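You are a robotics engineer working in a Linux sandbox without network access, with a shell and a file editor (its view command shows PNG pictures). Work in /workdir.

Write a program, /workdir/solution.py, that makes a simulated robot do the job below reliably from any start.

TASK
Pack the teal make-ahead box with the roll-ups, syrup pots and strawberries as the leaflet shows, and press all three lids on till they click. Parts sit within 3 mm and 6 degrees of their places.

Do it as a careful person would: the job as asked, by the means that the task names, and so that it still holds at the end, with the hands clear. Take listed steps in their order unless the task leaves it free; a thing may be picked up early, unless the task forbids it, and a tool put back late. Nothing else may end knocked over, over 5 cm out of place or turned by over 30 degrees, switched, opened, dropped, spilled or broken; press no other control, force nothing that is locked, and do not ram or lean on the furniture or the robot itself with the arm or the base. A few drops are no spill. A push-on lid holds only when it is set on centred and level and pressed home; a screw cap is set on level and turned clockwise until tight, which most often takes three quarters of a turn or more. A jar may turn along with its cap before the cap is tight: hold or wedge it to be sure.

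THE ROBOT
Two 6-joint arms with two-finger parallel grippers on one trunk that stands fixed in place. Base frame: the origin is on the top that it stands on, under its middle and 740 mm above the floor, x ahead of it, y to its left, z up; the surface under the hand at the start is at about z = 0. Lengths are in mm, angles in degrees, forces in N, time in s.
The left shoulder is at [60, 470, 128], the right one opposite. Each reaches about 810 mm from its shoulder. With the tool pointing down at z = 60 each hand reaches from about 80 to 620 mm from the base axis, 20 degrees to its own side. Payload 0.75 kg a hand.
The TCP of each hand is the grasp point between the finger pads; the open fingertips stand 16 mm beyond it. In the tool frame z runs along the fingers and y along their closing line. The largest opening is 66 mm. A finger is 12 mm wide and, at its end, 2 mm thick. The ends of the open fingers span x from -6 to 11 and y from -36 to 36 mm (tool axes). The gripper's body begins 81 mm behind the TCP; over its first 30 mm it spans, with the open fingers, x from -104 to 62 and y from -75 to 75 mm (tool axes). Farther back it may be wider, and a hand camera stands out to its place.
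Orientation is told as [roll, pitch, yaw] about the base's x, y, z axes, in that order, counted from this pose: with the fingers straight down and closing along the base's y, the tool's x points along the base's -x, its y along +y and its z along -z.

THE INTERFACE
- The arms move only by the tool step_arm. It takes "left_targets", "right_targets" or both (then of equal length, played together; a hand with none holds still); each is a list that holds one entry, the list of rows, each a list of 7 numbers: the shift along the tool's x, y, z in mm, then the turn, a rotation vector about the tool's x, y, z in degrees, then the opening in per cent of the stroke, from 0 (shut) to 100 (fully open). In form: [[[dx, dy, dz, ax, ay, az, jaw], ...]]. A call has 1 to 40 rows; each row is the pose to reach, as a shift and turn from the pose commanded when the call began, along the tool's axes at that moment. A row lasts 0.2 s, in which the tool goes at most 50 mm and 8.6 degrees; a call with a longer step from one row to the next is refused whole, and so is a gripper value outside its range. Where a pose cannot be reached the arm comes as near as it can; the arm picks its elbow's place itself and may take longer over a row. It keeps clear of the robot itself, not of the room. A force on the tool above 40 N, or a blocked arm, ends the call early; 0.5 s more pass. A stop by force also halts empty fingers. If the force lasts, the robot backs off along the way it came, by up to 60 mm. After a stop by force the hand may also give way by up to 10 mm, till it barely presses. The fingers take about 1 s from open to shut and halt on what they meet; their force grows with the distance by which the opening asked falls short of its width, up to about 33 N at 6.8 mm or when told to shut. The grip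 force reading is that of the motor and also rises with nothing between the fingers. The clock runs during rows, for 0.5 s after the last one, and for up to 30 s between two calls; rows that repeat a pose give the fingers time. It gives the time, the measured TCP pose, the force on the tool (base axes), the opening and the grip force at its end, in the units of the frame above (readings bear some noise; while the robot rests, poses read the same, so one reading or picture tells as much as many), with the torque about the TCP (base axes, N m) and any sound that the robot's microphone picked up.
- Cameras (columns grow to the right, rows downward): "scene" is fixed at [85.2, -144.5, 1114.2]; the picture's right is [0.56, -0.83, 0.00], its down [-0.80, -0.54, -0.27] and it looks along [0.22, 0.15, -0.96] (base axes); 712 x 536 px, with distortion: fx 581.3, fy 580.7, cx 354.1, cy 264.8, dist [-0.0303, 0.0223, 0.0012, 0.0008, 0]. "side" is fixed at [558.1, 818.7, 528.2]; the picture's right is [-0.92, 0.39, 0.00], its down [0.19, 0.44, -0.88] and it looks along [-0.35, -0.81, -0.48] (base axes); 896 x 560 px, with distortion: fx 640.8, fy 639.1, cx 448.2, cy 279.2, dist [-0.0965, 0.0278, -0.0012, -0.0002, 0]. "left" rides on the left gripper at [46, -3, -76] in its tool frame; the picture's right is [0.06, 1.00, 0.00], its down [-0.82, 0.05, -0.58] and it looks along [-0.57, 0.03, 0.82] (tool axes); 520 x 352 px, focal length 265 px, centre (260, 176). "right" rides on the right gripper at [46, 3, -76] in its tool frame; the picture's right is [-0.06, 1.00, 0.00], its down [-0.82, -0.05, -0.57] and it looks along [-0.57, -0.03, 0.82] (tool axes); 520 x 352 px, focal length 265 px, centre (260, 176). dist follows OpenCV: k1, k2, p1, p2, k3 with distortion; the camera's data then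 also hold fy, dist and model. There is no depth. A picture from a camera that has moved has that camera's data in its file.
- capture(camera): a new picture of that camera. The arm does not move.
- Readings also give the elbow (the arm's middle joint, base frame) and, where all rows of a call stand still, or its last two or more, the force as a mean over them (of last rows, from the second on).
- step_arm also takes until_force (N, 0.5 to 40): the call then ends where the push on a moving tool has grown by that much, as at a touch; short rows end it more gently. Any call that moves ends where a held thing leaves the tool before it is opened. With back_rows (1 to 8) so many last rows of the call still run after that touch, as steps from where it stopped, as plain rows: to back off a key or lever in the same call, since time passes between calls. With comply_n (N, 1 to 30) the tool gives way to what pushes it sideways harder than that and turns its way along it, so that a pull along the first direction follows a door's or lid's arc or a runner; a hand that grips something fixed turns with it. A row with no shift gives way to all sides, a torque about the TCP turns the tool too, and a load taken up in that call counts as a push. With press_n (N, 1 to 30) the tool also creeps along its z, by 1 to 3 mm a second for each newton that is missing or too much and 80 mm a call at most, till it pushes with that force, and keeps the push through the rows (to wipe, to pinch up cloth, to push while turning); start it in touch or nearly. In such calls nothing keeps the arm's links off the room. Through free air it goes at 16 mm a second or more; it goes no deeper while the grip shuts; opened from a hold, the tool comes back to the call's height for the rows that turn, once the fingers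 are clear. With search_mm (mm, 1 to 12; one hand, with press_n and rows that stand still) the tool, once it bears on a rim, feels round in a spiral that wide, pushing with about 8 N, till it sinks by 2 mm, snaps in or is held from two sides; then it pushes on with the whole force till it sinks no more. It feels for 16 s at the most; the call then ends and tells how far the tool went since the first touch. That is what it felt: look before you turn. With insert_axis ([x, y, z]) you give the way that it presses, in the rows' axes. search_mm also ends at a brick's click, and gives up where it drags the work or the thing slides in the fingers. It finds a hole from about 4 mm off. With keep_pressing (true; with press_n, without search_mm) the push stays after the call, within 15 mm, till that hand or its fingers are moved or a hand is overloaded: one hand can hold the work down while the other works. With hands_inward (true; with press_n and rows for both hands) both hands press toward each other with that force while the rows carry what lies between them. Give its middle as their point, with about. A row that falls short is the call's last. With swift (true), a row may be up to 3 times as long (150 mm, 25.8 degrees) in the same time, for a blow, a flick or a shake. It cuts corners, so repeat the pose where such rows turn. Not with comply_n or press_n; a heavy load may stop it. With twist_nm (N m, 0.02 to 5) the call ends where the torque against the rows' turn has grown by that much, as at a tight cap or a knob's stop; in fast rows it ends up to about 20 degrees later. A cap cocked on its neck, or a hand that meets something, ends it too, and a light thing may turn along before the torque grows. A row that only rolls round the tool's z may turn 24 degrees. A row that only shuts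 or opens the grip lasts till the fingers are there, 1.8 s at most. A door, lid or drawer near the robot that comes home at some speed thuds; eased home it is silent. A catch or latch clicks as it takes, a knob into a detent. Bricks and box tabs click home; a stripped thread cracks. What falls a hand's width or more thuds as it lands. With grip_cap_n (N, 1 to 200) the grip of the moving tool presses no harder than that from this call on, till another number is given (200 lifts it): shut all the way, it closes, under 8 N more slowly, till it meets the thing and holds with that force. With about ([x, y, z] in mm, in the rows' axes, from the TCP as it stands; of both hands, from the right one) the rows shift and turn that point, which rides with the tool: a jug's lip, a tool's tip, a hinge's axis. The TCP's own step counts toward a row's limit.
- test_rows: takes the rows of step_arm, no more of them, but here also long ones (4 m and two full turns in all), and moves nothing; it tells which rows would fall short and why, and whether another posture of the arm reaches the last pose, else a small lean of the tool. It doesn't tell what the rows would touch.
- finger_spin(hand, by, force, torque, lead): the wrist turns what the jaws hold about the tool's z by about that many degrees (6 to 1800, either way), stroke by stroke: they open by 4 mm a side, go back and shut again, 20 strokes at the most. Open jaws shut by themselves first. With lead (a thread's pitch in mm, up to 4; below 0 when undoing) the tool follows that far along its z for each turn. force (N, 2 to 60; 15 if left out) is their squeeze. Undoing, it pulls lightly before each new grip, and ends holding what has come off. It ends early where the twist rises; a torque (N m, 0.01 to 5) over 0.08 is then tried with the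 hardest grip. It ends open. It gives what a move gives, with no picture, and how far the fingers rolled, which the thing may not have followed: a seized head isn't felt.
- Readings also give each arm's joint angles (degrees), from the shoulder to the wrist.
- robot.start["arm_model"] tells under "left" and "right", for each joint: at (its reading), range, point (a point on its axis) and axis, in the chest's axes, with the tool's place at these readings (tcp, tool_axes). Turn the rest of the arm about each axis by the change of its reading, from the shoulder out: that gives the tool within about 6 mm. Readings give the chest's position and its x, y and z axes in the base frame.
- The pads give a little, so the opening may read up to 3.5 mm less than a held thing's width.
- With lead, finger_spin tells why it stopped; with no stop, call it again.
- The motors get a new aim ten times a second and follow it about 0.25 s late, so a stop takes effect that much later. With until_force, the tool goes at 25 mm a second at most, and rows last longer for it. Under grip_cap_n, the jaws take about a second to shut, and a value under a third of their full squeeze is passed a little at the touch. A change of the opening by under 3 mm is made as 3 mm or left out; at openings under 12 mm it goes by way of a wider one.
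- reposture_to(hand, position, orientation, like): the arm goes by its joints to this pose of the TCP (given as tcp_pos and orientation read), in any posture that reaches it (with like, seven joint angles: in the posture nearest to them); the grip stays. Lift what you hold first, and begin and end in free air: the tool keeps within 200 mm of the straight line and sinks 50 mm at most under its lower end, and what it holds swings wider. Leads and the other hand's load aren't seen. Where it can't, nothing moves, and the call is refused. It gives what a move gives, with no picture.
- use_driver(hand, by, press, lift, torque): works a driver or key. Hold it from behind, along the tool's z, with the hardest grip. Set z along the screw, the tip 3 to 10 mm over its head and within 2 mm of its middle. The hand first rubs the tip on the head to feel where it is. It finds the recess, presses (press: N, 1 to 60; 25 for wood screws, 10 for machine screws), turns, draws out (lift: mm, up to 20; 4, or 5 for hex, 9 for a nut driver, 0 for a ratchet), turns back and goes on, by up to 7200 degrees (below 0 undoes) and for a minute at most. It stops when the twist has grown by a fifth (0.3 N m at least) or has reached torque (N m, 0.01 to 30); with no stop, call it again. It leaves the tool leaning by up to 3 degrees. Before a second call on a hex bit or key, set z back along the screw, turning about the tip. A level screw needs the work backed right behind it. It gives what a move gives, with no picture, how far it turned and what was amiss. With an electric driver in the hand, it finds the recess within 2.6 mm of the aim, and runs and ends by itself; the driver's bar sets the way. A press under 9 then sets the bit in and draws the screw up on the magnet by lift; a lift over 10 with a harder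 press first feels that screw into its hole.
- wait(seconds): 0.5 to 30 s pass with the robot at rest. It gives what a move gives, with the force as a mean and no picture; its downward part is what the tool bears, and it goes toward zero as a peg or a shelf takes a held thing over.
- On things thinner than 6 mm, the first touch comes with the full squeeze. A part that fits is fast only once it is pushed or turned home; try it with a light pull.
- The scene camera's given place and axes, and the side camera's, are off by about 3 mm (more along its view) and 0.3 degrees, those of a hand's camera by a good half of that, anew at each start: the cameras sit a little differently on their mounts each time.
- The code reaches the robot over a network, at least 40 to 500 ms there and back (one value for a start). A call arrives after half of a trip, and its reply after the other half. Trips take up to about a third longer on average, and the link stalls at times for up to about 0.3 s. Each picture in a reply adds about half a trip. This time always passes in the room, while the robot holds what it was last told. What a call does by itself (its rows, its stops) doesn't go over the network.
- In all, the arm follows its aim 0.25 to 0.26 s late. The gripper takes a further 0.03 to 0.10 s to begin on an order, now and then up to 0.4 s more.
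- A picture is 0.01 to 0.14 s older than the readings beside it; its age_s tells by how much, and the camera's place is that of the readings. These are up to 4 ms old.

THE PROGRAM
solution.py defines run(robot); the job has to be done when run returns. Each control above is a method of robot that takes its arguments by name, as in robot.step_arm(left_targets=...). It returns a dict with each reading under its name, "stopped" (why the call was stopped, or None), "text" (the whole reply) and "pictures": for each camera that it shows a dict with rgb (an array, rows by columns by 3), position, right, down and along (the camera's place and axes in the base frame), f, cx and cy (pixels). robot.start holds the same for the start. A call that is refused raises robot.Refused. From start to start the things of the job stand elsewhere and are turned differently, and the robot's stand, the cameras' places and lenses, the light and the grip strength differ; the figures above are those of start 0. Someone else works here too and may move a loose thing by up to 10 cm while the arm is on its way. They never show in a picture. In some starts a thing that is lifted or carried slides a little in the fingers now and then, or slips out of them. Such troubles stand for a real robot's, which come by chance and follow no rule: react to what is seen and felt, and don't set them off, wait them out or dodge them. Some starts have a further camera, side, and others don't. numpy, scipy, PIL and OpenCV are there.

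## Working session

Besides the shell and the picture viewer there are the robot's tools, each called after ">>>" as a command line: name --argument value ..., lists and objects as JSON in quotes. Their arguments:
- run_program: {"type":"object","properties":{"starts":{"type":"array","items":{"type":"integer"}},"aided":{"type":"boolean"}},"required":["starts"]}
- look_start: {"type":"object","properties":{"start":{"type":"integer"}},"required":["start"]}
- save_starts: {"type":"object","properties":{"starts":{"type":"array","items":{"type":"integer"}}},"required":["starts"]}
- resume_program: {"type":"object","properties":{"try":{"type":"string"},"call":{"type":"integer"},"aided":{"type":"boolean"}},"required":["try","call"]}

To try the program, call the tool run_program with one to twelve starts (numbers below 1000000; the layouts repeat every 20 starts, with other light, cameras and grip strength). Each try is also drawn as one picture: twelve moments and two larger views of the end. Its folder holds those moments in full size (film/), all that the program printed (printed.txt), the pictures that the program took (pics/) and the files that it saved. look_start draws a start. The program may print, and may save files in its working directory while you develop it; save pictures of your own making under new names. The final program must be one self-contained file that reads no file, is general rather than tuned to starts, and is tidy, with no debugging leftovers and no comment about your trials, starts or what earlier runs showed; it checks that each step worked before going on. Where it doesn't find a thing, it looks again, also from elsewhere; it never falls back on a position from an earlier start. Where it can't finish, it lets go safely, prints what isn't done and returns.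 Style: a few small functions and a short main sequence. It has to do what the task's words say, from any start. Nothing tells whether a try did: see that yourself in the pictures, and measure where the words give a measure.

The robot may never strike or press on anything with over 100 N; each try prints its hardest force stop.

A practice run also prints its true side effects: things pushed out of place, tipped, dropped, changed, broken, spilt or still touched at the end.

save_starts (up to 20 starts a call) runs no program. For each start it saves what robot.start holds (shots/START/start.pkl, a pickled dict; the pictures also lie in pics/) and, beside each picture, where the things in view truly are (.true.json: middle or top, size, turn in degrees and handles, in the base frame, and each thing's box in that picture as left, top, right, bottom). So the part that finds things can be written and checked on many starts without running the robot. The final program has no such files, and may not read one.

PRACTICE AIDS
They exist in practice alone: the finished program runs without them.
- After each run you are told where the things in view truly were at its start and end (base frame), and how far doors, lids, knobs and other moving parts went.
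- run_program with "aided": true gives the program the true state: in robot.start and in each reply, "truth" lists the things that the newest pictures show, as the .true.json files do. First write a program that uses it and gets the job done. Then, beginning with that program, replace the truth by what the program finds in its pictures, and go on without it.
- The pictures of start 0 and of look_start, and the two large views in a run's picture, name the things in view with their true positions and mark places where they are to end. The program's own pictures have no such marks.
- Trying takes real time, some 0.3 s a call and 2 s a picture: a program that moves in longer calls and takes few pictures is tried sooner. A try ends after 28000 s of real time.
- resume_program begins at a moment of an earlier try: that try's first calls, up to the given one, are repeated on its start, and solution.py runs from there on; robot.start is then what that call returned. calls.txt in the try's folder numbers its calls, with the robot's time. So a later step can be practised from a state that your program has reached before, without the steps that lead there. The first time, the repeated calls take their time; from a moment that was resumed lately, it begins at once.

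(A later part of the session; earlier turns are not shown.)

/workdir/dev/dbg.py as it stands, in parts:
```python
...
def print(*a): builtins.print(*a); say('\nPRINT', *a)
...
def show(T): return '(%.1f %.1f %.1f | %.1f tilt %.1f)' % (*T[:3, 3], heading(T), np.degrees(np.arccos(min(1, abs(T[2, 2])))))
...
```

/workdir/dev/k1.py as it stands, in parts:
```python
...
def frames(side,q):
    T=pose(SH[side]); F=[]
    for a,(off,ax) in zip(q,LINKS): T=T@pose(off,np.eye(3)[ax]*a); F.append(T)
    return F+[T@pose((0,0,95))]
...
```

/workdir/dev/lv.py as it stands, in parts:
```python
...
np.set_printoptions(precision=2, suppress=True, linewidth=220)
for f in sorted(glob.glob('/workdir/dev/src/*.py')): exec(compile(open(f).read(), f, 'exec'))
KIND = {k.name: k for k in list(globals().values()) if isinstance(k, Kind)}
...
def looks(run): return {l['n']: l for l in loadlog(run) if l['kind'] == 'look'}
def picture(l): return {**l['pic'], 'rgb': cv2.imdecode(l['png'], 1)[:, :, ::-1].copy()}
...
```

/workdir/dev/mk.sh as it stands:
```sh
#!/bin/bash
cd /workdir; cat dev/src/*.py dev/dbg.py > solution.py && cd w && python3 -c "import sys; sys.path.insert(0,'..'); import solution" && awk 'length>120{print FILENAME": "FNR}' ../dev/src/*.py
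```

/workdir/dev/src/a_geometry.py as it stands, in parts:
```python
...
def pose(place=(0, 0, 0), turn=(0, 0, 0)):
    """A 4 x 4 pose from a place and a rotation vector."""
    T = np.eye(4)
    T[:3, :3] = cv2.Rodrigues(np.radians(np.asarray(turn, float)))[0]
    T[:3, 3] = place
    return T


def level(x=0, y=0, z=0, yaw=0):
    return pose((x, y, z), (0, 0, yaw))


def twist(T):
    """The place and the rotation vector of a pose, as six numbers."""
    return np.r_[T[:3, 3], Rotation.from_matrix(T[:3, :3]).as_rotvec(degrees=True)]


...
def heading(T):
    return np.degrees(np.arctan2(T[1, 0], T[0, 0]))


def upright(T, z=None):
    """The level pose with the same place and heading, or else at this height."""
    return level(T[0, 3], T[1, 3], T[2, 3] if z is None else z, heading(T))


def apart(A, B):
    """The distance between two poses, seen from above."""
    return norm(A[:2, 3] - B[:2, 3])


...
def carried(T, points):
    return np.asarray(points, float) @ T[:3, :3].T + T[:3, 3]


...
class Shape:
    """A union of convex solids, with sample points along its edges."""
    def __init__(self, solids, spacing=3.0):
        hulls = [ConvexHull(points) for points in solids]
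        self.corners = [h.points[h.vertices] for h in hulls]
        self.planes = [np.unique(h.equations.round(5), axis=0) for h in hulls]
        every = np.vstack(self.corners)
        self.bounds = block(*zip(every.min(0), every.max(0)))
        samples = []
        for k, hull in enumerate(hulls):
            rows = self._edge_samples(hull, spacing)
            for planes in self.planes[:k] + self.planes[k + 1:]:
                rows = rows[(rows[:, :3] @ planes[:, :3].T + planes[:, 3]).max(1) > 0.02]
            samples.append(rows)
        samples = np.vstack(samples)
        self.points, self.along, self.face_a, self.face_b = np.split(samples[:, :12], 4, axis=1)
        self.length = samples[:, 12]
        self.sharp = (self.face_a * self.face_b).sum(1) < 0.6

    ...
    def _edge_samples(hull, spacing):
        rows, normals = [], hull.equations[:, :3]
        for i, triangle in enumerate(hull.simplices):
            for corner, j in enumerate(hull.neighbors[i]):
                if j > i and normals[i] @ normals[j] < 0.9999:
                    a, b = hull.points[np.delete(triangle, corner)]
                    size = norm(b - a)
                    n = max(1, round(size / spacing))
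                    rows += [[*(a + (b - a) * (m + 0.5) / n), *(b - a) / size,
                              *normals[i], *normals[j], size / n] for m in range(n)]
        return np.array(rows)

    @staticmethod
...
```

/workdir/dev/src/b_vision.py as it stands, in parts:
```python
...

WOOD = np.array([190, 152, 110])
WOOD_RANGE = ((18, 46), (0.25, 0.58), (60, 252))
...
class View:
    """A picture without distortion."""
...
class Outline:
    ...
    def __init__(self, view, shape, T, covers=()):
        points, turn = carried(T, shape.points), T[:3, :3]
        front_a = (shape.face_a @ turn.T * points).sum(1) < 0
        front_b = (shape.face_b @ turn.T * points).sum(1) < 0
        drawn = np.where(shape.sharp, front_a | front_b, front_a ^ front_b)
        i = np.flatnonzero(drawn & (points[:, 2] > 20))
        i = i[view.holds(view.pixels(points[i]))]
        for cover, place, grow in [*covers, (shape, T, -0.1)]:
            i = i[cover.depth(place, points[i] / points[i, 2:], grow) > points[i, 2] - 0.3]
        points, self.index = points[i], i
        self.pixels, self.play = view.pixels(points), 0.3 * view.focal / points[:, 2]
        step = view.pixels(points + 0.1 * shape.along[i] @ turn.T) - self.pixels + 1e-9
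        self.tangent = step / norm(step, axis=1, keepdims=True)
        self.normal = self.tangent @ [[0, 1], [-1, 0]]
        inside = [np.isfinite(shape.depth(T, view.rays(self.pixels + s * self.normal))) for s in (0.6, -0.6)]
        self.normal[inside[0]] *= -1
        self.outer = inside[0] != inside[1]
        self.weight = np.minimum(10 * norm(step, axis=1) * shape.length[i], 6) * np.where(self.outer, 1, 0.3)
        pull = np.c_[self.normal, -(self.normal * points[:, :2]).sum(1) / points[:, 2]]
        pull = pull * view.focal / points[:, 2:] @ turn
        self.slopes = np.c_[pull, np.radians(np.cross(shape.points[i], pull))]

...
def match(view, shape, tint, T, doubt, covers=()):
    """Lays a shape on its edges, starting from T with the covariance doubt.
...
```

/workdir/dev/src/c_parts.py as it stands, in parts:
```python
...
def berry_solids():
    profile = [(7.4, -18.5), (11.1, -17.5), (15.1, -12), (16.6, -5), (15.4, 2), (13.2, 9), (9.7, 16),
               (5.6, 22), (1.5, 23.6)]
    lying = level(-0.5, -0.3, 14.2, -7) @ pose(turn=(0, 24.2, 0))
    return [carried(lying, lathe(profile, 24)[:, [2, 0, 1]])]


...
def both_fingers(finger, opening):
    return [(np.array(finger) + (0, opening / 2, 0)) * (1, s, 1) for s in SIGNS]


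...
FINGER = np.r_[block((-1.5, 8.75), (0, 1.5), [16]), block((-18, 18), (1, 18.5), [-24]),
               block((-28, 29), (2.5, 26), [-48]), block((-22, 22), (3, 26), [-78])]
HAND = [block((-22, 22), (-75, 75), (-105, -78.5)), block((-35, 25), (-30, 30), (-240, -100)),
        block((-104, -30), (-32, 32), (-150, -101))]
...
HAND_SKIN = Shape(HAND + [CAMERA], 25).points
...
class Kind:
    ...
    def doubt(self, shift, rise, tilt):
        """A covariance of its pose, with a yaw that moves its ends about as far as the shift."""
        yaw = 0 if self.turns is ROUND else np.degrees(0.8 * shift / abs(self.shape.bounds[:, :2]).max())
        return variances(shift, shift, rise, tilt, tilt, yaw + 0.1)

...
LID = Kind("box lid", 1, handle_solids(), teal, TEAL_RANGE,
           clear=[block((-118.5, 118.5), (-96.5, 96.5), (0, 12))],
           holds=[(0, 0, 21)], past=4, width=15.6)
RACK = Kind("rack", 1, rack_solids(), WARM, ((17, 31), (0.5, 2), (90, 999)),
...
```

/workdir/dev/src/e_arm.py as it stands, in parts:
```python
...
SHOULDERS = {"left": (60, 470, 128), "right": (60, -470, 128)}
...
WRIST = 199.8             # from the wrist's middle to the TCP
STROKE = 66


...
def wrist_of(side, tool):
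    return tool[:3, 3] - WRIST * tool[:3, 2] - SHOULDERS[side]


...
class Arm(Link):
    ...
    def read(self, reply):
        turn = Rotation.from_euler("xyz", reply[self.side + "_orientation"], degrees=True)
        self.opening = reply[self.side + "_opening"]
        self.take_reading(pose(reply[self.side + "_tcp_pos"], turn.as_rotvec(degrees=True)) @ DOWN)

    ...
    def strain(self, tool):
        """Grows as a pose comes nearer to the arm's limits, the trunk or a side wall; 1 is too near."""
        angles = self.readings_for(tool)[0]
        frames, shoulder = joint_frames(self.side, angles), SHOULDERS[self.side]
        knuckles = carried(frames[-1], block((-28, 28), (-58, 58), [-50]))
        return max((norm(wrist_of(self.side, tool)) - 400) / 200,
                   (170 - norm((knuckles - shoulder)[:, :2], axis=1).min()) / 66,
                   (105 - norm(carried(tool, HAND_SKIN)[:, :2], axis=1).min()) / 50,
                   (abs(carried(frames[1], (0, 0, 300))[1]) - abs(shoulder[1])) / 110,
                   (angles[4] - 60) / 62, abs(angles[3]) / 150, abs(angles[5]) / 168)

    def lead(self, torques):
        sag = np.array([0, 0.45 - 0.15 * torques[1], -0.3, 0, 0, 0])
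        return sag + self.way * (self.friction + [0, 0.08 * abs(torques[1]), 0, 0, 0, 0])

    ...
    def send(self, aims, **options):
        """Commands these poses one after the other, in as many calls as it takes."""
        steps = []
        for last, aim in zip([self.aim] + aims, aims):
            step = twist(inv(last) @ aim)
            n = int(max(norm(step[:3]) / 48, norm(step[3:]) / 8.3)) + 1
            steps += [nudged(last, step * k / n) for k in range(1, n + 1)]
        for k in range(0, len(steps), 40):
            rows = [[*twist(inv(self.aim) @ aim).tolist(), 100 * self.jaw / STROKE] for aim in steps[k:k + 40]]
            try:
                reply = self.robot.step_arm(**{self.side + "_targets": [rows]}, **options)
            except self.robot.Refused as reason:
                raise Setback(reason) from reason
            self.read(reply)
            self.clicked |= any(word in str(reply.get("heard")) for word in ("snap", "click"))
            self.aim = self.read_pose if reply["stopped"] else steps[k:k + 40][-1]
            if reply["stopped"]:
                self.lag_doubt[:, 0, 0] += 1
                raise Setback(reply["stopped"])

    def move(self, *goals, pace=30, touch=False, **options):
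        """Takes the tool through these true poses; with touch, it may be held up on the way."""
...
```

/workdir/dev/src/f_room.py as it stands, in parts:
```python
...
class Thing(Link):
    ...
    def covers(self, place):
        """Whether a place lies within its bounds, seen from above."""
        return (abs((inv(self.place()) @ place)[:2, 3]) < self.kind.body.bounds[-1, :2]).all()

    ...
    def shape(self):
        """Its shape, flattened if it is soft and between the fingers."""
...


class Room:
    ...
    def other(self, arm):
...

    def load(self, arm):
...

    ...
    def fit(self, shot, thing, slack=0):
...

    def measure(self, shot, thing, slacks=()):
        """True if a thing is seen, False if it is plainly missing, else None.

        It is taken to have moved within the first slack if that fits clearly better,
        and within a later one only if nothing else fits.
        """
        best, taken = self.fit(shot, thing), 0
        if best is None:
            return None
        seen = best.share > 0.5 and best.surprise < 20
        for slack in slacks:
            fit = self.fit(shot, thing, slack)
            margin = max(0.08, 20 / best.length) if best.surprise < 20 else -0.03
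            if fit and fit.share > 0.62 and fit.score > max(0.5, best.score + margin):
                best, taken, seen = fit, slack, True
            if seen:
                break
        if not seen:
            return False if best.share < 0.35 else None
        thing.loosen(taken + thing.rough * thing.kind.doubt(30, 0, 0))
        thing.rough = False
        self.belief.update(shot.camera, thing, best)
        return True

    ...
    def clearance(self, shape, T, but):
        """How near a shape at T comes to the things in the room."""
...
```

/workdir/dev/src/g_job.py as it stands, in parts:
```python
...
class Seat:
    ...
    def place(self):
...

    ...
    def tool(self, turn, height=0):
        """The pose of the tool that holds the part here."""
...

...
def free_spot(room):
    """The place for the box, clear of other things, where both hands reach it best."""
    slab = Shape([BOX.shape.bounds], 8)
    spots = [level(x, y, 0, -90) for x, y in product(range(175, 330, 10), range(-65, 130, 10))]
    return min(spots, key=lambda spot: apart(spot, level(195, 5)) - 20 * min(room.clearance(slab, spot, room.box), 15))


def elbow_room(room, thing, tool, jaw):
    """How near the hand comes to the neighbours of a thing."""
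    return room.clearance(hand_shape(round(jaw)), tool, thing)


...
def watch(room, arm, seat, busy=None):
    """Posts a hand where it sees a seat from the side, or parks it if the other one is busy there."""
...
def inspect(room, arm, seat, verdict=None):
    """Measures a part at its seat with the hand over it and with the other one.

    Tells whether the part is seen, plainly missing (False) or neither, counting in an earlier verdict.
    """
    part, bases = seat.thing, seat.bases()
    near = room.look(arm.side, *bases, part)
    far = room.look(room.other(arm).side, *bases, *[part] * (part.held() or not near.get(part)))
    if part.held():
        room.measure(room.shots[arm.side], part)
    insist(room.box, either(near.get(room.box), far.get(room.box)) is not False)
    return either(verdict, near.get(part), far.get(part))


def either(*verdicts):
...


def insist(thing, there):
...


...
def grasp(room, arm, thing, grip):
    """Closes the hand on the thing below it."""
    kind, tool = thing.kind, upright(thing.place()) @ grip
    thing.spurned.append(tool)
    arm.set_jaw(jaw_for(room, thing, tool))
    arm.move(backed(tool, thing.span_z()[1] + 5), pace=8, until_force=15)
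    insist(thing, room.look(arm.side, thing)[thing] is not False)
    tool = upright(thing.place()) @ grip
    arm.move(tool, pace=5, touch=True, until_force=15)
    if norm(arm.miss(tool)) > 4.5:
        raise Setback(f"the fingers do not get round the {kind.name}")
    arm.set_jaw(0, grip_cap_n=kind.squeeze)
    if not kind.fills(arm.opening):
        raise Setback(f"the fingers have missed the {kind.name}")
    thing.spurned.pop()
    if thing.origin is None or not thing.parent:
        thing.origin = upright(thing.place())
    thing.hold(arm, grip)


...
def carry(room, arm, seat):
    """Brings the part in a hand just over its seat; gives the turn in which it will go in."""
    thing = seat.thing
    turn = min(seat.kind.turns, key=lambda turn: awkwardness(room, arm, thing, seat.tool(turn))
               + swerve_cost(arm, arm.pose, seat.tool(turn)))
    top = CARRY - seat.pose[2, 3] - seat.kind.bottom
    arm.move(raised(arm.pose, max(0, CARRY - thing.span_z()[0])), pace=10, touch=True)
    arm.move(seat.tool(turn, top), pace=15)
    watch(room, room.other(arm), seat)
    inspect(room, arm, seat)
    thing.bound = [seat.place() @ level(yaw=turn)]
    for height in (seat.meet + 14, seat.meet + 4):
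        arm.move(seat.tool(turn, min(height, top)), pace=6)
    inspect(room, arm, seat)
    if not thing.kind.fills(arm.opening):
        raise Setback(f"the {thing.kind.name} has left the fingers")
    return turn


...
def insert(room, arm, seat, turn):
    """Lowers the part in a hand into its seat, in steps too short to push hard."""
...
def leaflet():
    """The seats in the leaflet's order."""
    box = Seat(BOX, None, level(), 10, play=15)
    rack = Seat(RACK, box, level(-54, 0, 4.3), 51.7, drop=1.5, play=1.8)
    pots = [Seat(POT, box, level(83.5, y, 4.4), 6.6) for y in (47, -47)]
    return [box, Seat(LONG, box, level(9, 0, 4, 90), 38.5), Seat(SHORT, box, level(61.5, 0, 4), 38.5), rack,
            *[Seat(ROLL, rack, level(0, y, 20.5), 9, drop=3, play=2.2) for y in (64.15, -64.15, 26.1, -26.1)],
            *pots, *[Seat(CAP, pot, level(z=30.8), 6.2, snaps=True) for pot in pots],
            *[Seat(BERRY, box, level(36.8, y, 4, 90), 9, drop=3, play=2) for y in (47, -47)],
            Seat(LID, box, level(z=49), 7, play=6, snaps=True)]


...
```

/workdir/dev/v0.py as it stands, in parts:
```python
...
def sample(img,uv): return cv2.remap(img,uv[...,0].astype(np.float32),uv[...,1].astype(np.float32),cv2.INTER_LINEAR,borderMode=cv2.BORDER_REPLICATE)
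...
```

View /workdir/w/s.png

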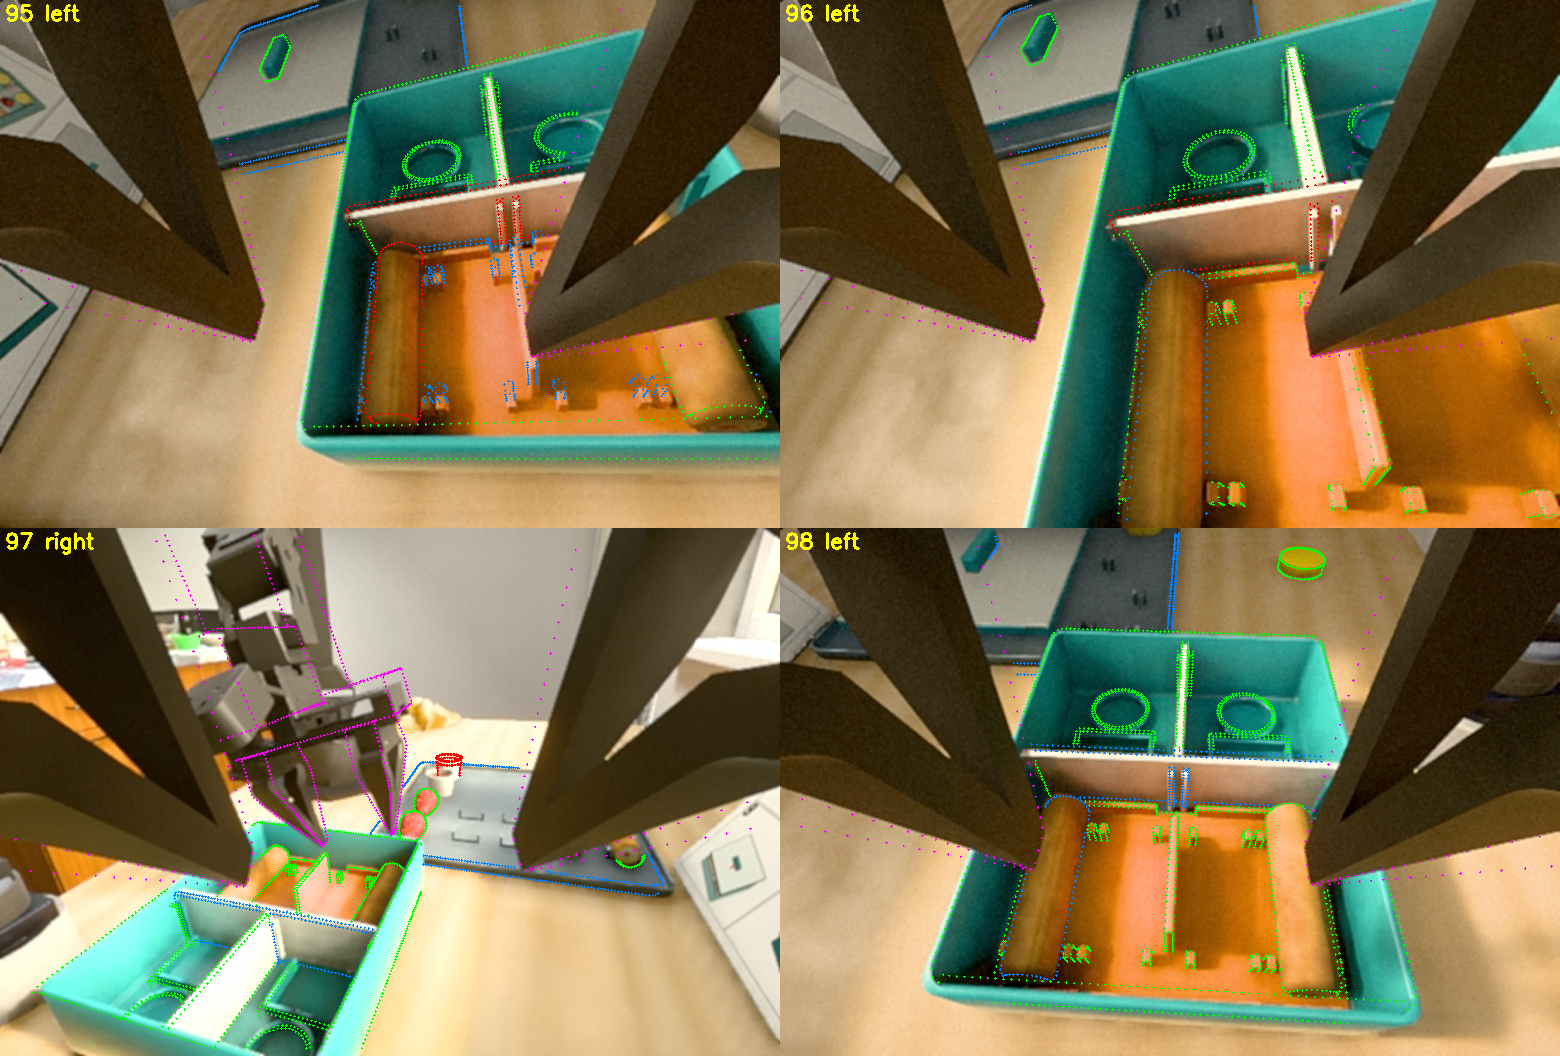

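```bash
cd /workdir && cp dev/src/a_geometry.py w/a_old.py && cp dev/src/b_vision.py w/b_old.py && cat > /tmp/e5.py <<'EOF'
import sys; sys.path.insert(0,'/workdir/dev'); from ed import *
sub('a_', "        self.length = samples[:, 12]\n", "        self.length, self.broad_a, self.broad_b = samples[:, 12], samples[:, 13] > 20, samples[:, 14] > 20\n")
cut('a_', "                    n = max(1, round(size / spacing))", "        return np.array(rows)", '''                    n = max(1, round(size / spacing))
                    breadths = norm(np.cross(hull.points[hull.simplices[[i, j]]] - a, b - a), axis=2).max(1) / size
                    rows += [[*(a + (b - a) * (m + 0.5) / n), *(b - a) / size,
                              *normals[i], *normals[j], size / n, *breadths] for m in range(n)]
''')
cut('b_', "        front_a = (shape.face_a", "        i = i[view.holds", '''        rays = points @ turn / norm(points, axis=1, keepdims=True)
        a, b = -(shape.face_a * rays).sum(1), -(shape.face_b * rays).sum(1)
        drawn = np.where(shape.sharp, (a > 0) | (b > 0), a * b < 0)
        # A broad face at a grazing angle mirrors what lies beyond it, so its far edge does not show.
        mirror = (np.maximum(a, b) < GRAZE) & np.where(a > b, shape.broad_a, shape.broad_b)
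        i = np.flatnonzero(drawn & ~mirror & (points[:, 2] > 20))
''')
sub('b_', "WOOD = np.array", "GRAZE = 0.3\nWOOD = np.array")
EOF
python3 /tmp/e5.py && cat > dev/graze.py <<'EOF'
import sys; a=sys.argv[1:]; sys.argv=['x']; exec(open('/workdir/dev/lv.py').read().split("if __name__")[0])
import random
R={}; random.seed(1); hands={}
for pat in a:
  for f in sorted(glob.glob(f'/workdir/runs/{pat}*/log.pkl')):
    run=f.split('/')[-2]; L=[l for l in looks(run).values() if l['name']!='scene' and l['n']>12]
    for l in random.sample(L,28)+[l for l in L if run=='025_start14' and l['n'] in (94,)]:
        v=View(picture(l)); back=inv(l['cam'])
        cov=[(KIND[n].body,back@T,.7) for n,T,*_ in l['things']]+[(Shape(both_fingers(FINGER,x[1])+HAND,100),back@x[0],1.) for x in l['arms'].values()]
        for k,(n,T,side,ok) in enumerate(l['things']):
            if n not in ('box','rack','long divider','short divider','syrup pot') or norm((back@T)[:3,3])>430: continue
            kind=KIND[n]; res=[]
            for GRAZE in (0,.2,.3,.4):
                ft=match(v,kind.shape,kind.tint,back@T,kind.doubt(5,.7,.3),cov[:k]+cov[k+1:])
                res.append((ft.share,ft.score,norm(twist(inv(back@T)@ft.pose)[:3]),ft.length) if ft else (np.nan,)*4)
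            if res[0][3]>60: R.setdefault(n,[]).append(res)
for n,r in R.items():
    r=np.array(r); print(n,len(r))
    for j,g in enumerate((0,.2,.3,.4)):
        x=r[:,j]; print('  ',g,'share %.2f p10 %.2f score %.2f shift med %.2f p90 %.2f  >2.5: %d (good ones %d) none %d len %.0f'%(np.nanmean(x[:,0]),np.nanpercentile(x[:,0],10),np.nanmean(x[:,1]),np.nanmedian(x[:,2]),np.nanpercentile(x[:,2],90),(x[:,2]>2.5).sum(),((x[:,2]>2.5)&(x[:,0]>.62)&(x[:,1]>.5)).sum(),np.isnan(x[:,0]).sum(),np.nanmean(x[:,3])))
EOF
time python3 dev/graze.py 025 024
```

```text
box 252
   0 share 0.87 p10 0.69 score 0.81 shift med 0.61 p90 2.72  >2.5: 28 (good ones 17) none 0 len 511
   0.2 share 0.88 p10 0.72 score 0.82 shift med 0.60 p90 1.98  >2.5: 19 (good ones 10) none 1 len 453
   0.3 share 0.90 p10 0.76 score 0.83 shift med 0.63 p90 1.78  >2.5: 16 (good ones 8) none 3 len 442
   0.4 share 0.90 p10 0.79 score 0.84 shift med 0.64 p90 1.97  >2.5: 16 (good ones 10) none 4 len 441
long divider 185
   0 share 0.86 p10 0.72 score 0.84 shift med 0.47 p90 1.36  >2.5: 7 (good ones 6) none 0 len 327
   0.2 share 0.86 p10 0.72 score 0.84 shift med 0.48 p90 1.48  >2.5: 7 (good ones 6) none 0 len 324
   0.3 share 0.86 p10 0.72 score 0.84 shift med 0.47 p90 1.41  >2.5: 5 (good ones 5) none 0 len 322
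   0.4 share 0.86 p10 0.72 score 0.85 shift med 0.46 p90 1.27  >2.5: 6 (good ones 6) none 0 len 322
short divider 189
   0 share 0.91 p10 0.74 score 0.89 shift med 0.43 p90 2.06  >2.5: 10 (good ones 9) none 0 len 169
   0.2 share 0.92 p10 0.74 score 0.89 shift med 0.46 p90 2.10  >2.5: 11 (good ones 10) none 0 len 165
   0.3 share 0.92 p10 0.74 score 0.89 shift med 0.46 p90 2.23  >2.5: 13 (good ones 11) none 0 len 163
   0.4 share 0.92 p10 0.75 score 0.89 shift med 0.46 p90 2.20  >2.5: 12 (good ones 10) none 0 len 163
rack 150
   0 share 0.86 p10 0.71 score 0.80 shift med 0.38 p90 1.09  >2.5: 1 (good ones 1) none 0 len 341
   0.2 share 0.85 p10 0.70 score 0.79 shift med 0.38 p90 1.11  >2.5: 1 (good ones 1) none 0 len 334
   0.3 share 0.85 p10 0.69 score 0.79 shift med 0.39 p90 1.11  >2.5: 1 (good ones 1) none 0 len 332
   0.4 share 0.85 p10 0.69 score 0.79 shift med 0.40 p90 1.11  >2.5: 1 (good ones 1) none 0 len 331
syrup pot 91
   0 share 0.87 p10 0.59 score 0.83 shift med 0.28 p90 0.71  >2.5: 2 (good ones 0) none 0 len 270
   0.2 share 0.87 p10 0.60 score 0.83 shift med 0.27 p90 0.71  >2.5: 2 (good ones 0) none 0 len 257
   0.3 share 0.88 p10 0.60 score 0.83 shift med 0.27 p90 0.71  >2.5: 2 (good ones 0) none 0 len 256
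   0.4 share 0.88 p10 0.60 score 0.83 shift med 0.28 p90 0.71  >2.5: 2 (good ones 0) none 0 len 255
real	3m51.037s
user	6m1.229s
sys	0m0.654s
```

```bash
cd /workdir && cat > dev/bias.py <<'EOF'
import sys; a=sys.argv[1:]; sys.argv=['x']; exec(open('/workdir/dev/lv.py').read().split("if __name__")[0])
TN={'box':'make-ahead box','rack':'roll-up rack','roll-up':'french toast roll-up','pot lid':'syrup pot lid','strawberry':'garnish strawberry','box lid':'make-ahead box lid'}
R={}; first=True
for pat in a:
  for f in sorted(glob.glob(f'/workdir/runs/{pat}*/log.pkl')):
    run=f.split('/')[-2]; L=[l for l in looks(run).values() if l['name']!='scene' and l['truth']]
    end=max(l['n'] for l in L if any(t[2] and t[0]=='strawberry' for t in l['things']))
    for l in L:
        B=[u for u in l['truth'] if u['name']=='make-ahead box']; b=[t for t in l['things'] if t[0]=='box']
        if not B or l['n']<end-60 or l['n']>end+4: continue
        if first: print(B[0]); first=False
        TB=inv(level(*B[0]['centre'][:2],0,B[0]['yaw'])); PB=inv(upright(b[0][1],0))
        for n,P,side,ok in l['things']:
            k=KIND[n]; mid=carried(P,(0,0,(k.top+k.bottom)/2)); tr=[u for u in l['truth'] if u['name']==TN.get(n,n)]
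            if side or not tr or abs(carried(PB,mid)[:2]).max()>110: continue
            u=min(tr,key=lambda u:norm(u['centre']-mid))
            if norm(u['centre']-mid)<8: R.setdefault(n,{}).setdefault(run,[]).append([*carried(TB,u['centre']),*carried(PB,mid),*(mid-u['centre'])])
for n,r in R.items():
    r=np.array([np.mean(x,0) for x in r.values()]); print(n.ljust(14),'true in box',r[:,:3].mean(0),'believed in box',r[:,3:6].mean(0),'sd diff',(r[:,3:6]-r[:,:3]).std(0),'world err',r[:,6:].mean(0))
EOF
python3 dev/bias.py 025 024_start11 024_start17 024_start3
```

```text
{'name': 'make-ahead box', 'centre': [201.0, 35.0, 28.0], 'size': [230.0, 186.0, 56.0], 'yaw': -90.0, 'tilt': 0, 'foot_top_z': [0.0, 56.0]}
box            true in box [-0.  0. 28.] believed in box [-0.07 -0.08 27.9 ] sd diff [0.07 0.11 0.35] world err [ 0.06  0.52 -0.1 ]
rack           true in box [-53.91   0.01  24.  ] believed in box [-54.42   0.1   24.76] sd diff [0.51 0.48 0.32] world err [0.32 0.96 0.76]
roll-up        true in box [-53.97  -0.4   21.  ] believed in box [-54.57  -0.26  21.41] sd diff [0.38 0.39 0.32] world err [0.36 1.05 0.41]
long divider   true in box [ 8.08 -0.12 27.  ] believed in box [ 7.99  0.2  27.15] sd diff [0.32 0.58 0.3 ] world err [0.45 0.54 0.15]
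short divider  true in box [60.56  0.04 27.  ] believed in box [60.76  0.17 27.65] sd diff [0.59 0.42 0.36] world err [0.17 0.25 0.65]
syrup pot      true in box [82.54  3.47 21.  ] believed in box [83.33  3.38 21.56] sd diff [0.32 0.48 0.26] world err [-0.09 -0.38  0.56]
pot lid        true in box [82.4   9.06 35.76] believed in box [83.1   9.12 36.76] sd diff [0.36 0.54 0.34] world err [-0.01 -0.41  1.  ]
strawberry     true in box [36.9  28.48 20.  ] believed in box [37.09 27.95 20.04] sd diff [0.52 0.37 0.25] world err [-0.54 -0.18  0.04]
```

```bash
cd /workdir && python3 -c "
import cv2
im=cv2.imread('start0/pics/000_scene.png'); print(im.shape)
cv2.imwrite('w/s.png',cv2.resize(im,None,fx=1.7,fy=1.7,interpolation=cv2.INTER_CUBIC))"; ls start0 start0/pics; ls shots | head -3; python3 -c "
import json,glob
f=sorted(glob.glob('/workdir/shots/*/pics/*scene*.true.json'))[0]; d=json.load(open(f)); print(f, d.keys() if isinstance(d,dict) else len(d)); print({k:v for k,v in d.items() if k!='things'} if isinstance(d,dict) else d[:2])" | cut -c1-1500
```

```text
(536, 712, 3)
start0:
pics

start0/pics:
000_left.json
000_left.png
000_right.json
000_right.png
000_scene.json
000_scene.png
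000_side.json
000_side.png
0
1
10
/workdir/shots/0/pics/000_scene.true.json dict_keys(['time_s', 'things'])
{'time_s': 0.0}
```

View /workdir/w/s.png

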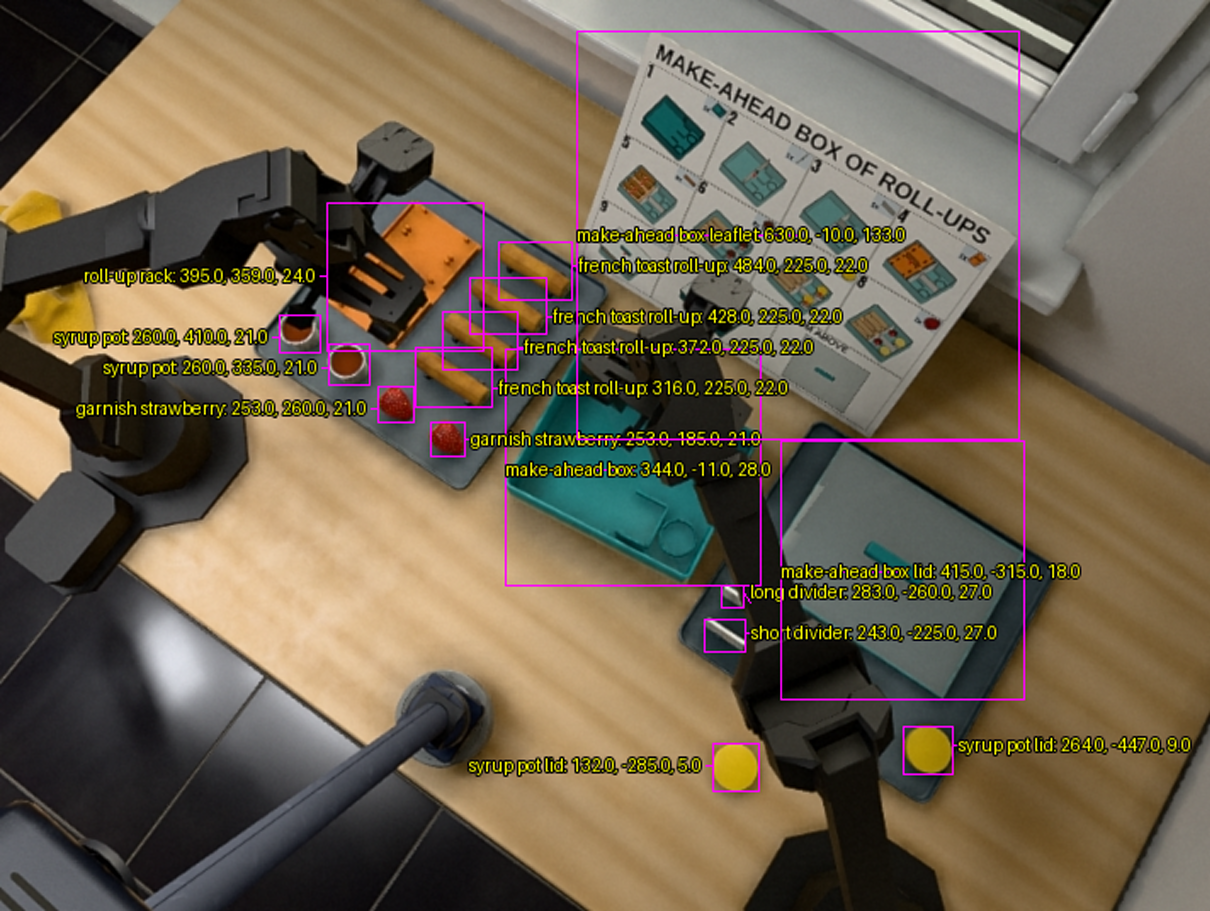

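```bash
cd /workdir && cat > dev/byaw.py <<'EOF'
import sys; a=sys.argv[1:]; sys.argv=['x']; exec(open('/workdir/dev/lv.py').read().split("if __name__")[0])
for pat in a:
  for f in sorted(glob.glob(f'/workdir/runs/{pat}*/log.pkl')):
    run=f.split('/')[-2]; L=looks(run); prev=None
    for n,l in L.items():
        h=[i for i,t in enumerate(l['things']) if t[2] and t[0]=='strawberry']
        if h and not prev:
            m=n
            while m in L and any(t[2] for t in L[m]['things']): m+=1
            s=''
            for q in (n-1,n,m-1,m+1):
                P=L[q]['things'][h[0]][1]; tr=[u for u in L[q]['truth'] if u['name']=='garnish strawberry']
                if not tr: s+=' | -'; continue
                u=min(tr,key=lambda u:norm(u['centre']-P[:3,3])); s+=' | bel %.1f true %.0f tilt %d'%(heading(P),u['yaw'],u['tilt'])
            print(run,s)
        prev=h
EOF
python3 dev/byaw.py 025_start1 025_start4 025_start5 025_start6
```

```text
025_start10  | bel -91.3 true -90 tilt 0 | bel -91.9 true -90 tilt 0 | bel 0.2 true 3 tilt 0 | bel 0.8 true 3 tilt 0
025_start10  | bel -91.3 true -90 tilt 0 | bel -91.8 true -90 tilt 0 | bel 0.3 true 3 tilt 0 | bel 1.6 true 4 tilt 0
025_start14  | bel -91.7 true -90 tilt 0 | bel -92.5 true -90 tilt 0 | bel -0.4 true 2 tilt 0 | bel -0.2 true 3 tilt 0
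025_start14  | bel -91.4 true -90 tilt 0 | bel -92.1 true -90 tilt 0 | bel -0.1 true 3 tilt 0 | bel 0.7 true 4 tilt 0
025_start14  | bel 0.7 true 4 tilt 0 | bel 0.5 true 4 tilt 2 | bel 0.5 true 4 tilt 2 | bel 0.9 true 4 tilt 0
025_start15  | bel -90.3 true -90 tilt 0 | bel -90.0 true -89 tilt 0 | bel -1.2 true -1 tilt 0 | bel -1.7 true -1 tilt 0
025_start15  | bel -91.1 true -90 tilt 0 | bel -91.5 true -90 tilt 0 | bel -1.2 true 1 tilt 0 | bel 0.6 true 2 tilt 0
025_start4  | bel -90.6 true -90 tilt 0 | bel -91.4 true -91 tilt 0 | bel 0.1 true 1 tilt 0 | bel 0.7 true 2 tilt 0
025_start4  | bel -90.7 true -90 tilt 0 | bel -90.8 true -90 tilt 0 | bel -0.0 true 1 tilt 0 | bel 1.0 true 3 tilt 0
025_start5  | bel -91.8 true -90 tilt 0 | bel -92.6 true -90 tilt 0 | bel 0.5 true 3 tilt 1 | bel 2.4 true 4 tilt 0
025_start5  | bel -91.7 true -90 tilt 0 | bel -92.5 true -90 tilt 0 | bel 0.3 true 3 tilt 0 | bel 1.3 true 4 tilt 0
025_start6  | bel -88.8 true -86 tilt 0 | bel -89.1 true -87 tilt 1 | bel -0.2 true 2 tilt 1 | bel 1.6 true 3 tilt 0
025_start6  | bel -88.7 true -86 tilt 0 | bel -89.4 true -87 tilt 0 | bel 0.1 true 3 tilt 1 | bel 2.8 true 4 tilt 0
```

```bash
cd /workdir && cat > /tmp/e6.py <<'EOF'
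import sys; sys.path.insert(0,'/workdir/dev'); from ed import *
sub('c_', "level(-0.5, -0.3, 14.2, -7)", "level(-0.5, -0.3, 14.2, -9.3)")
sub('c_', "holds=[(0, 0, 21)], past=4, width=15.6)", "holds=[(0, 0, 21)], past=4, width=15.6, leans=[(0, lean) for lean in (0, -14, 14)])")
cut('f_', "            margin = max(0.08", "                best, taken, seen = fit", '''            gain = fit and min(50, best.length / 3.3) * (fit.score - best.score) - (fit.surprise - best.surprise) / 2
            if fit and fit.share > 0.62 and fit.score > 0.5 and gain > 6:
''')
sub('f_', "return False if best.share < 0.35 else None", "return False if best.share < 0.35 and best.score < 0.5 else None")
cut('e_', "        return max((norm(wrist_of", "    def lead", '''        limits = [(norm(wrist_of(self.side, tool)) - 400) / 200,
                  (170 - norm((knuckles - shoulder)[:, :2], axis=1).min()) / 66,
                  (105 - norm(carried(tool, HAND_SKIN)[:, :2], axis=1).min()) / 50,
                  (abs(carried(frames[1], (0, 0, 300))[1]) - abs(shoulder[1])) / 110,
                  (angles[4] - 60) / 62, abs(angles[3]) / 150, abs(angles[5]) / 168]
        return norm(np.maximum(limits, 0), 12)

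    def within_reach(self, tool):
        wrist = wrist_of(self.side, tool)
        return pose(wrist * min(0, REACH / norm(wrist) - 1)) @ tool

''')
sub('e_', "STROKE = 66\n", "REACH = 604               # from the shoulder to the wrist's middle\nSTROKE = 66\n")
sub('e_', '''        steps = []
        for last, aim''', '''        steps, aims = [], [self.within_reach(aim) for aim in aims]
        for last, aim''')
sub('g_', "    if thing.origin is None or not thing.parent:\n        thing.origin = upright(thing.place())\n", "    thing.origin = upright(thing.place())\n")
sub('g_', "    insist(room.box, either(near.get(room.box), far.get(room.box)) is not False)\n", '''    hidden = part.kind is LID and room.box.covers(part.place())
    insist(room.box, hidden or either(near.get(room.box), far.get(room.box)) is not False)
''')
cut('g_', "    arm.move(seat.tool(turn, top), pace=15)\n", "    thing.bound =", '''    aside = [220 * np.sign(SHOULDERS[arm.side][1])] * (seat.kind is LID)    # the lid will hide the box
    for y in [*aside, 0]:
        arm.move(level(y=y) @ seat.tool(turn, top), pace=15)
        watch(room, room.other(arm), seat)
        inspect(room, arm, seat)
''')
cut('g_', "    spots = [level(x, y, 0, -90)", "\n\ndef elbow_room", '''    spots = [level(x, y, 0, -90) for x, y in product(range(175, 330, 5), range(-65, 130, 5))]
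    spots.sort(key=lambda spot: apart(spot, level(195, 5)))
    return next((spot for spot in spots if room.clearance(slab, spot, room.box) > 12), upright(room.box.place(), 0))
''')
sub('g_', "level(83.5, y, 4.4)", "level(83.2, y, 4.4)")
sub('g_', "level(9, 0, 4, 90)", "level(8.7, 0, 4, 90)")
sub('g_', "level(61.5, 0, 4)", "level(61.1, 0, 4)")
EOF
python3 /tmp/e6.py && dev/mk.sh
```

```text
(no output)
```

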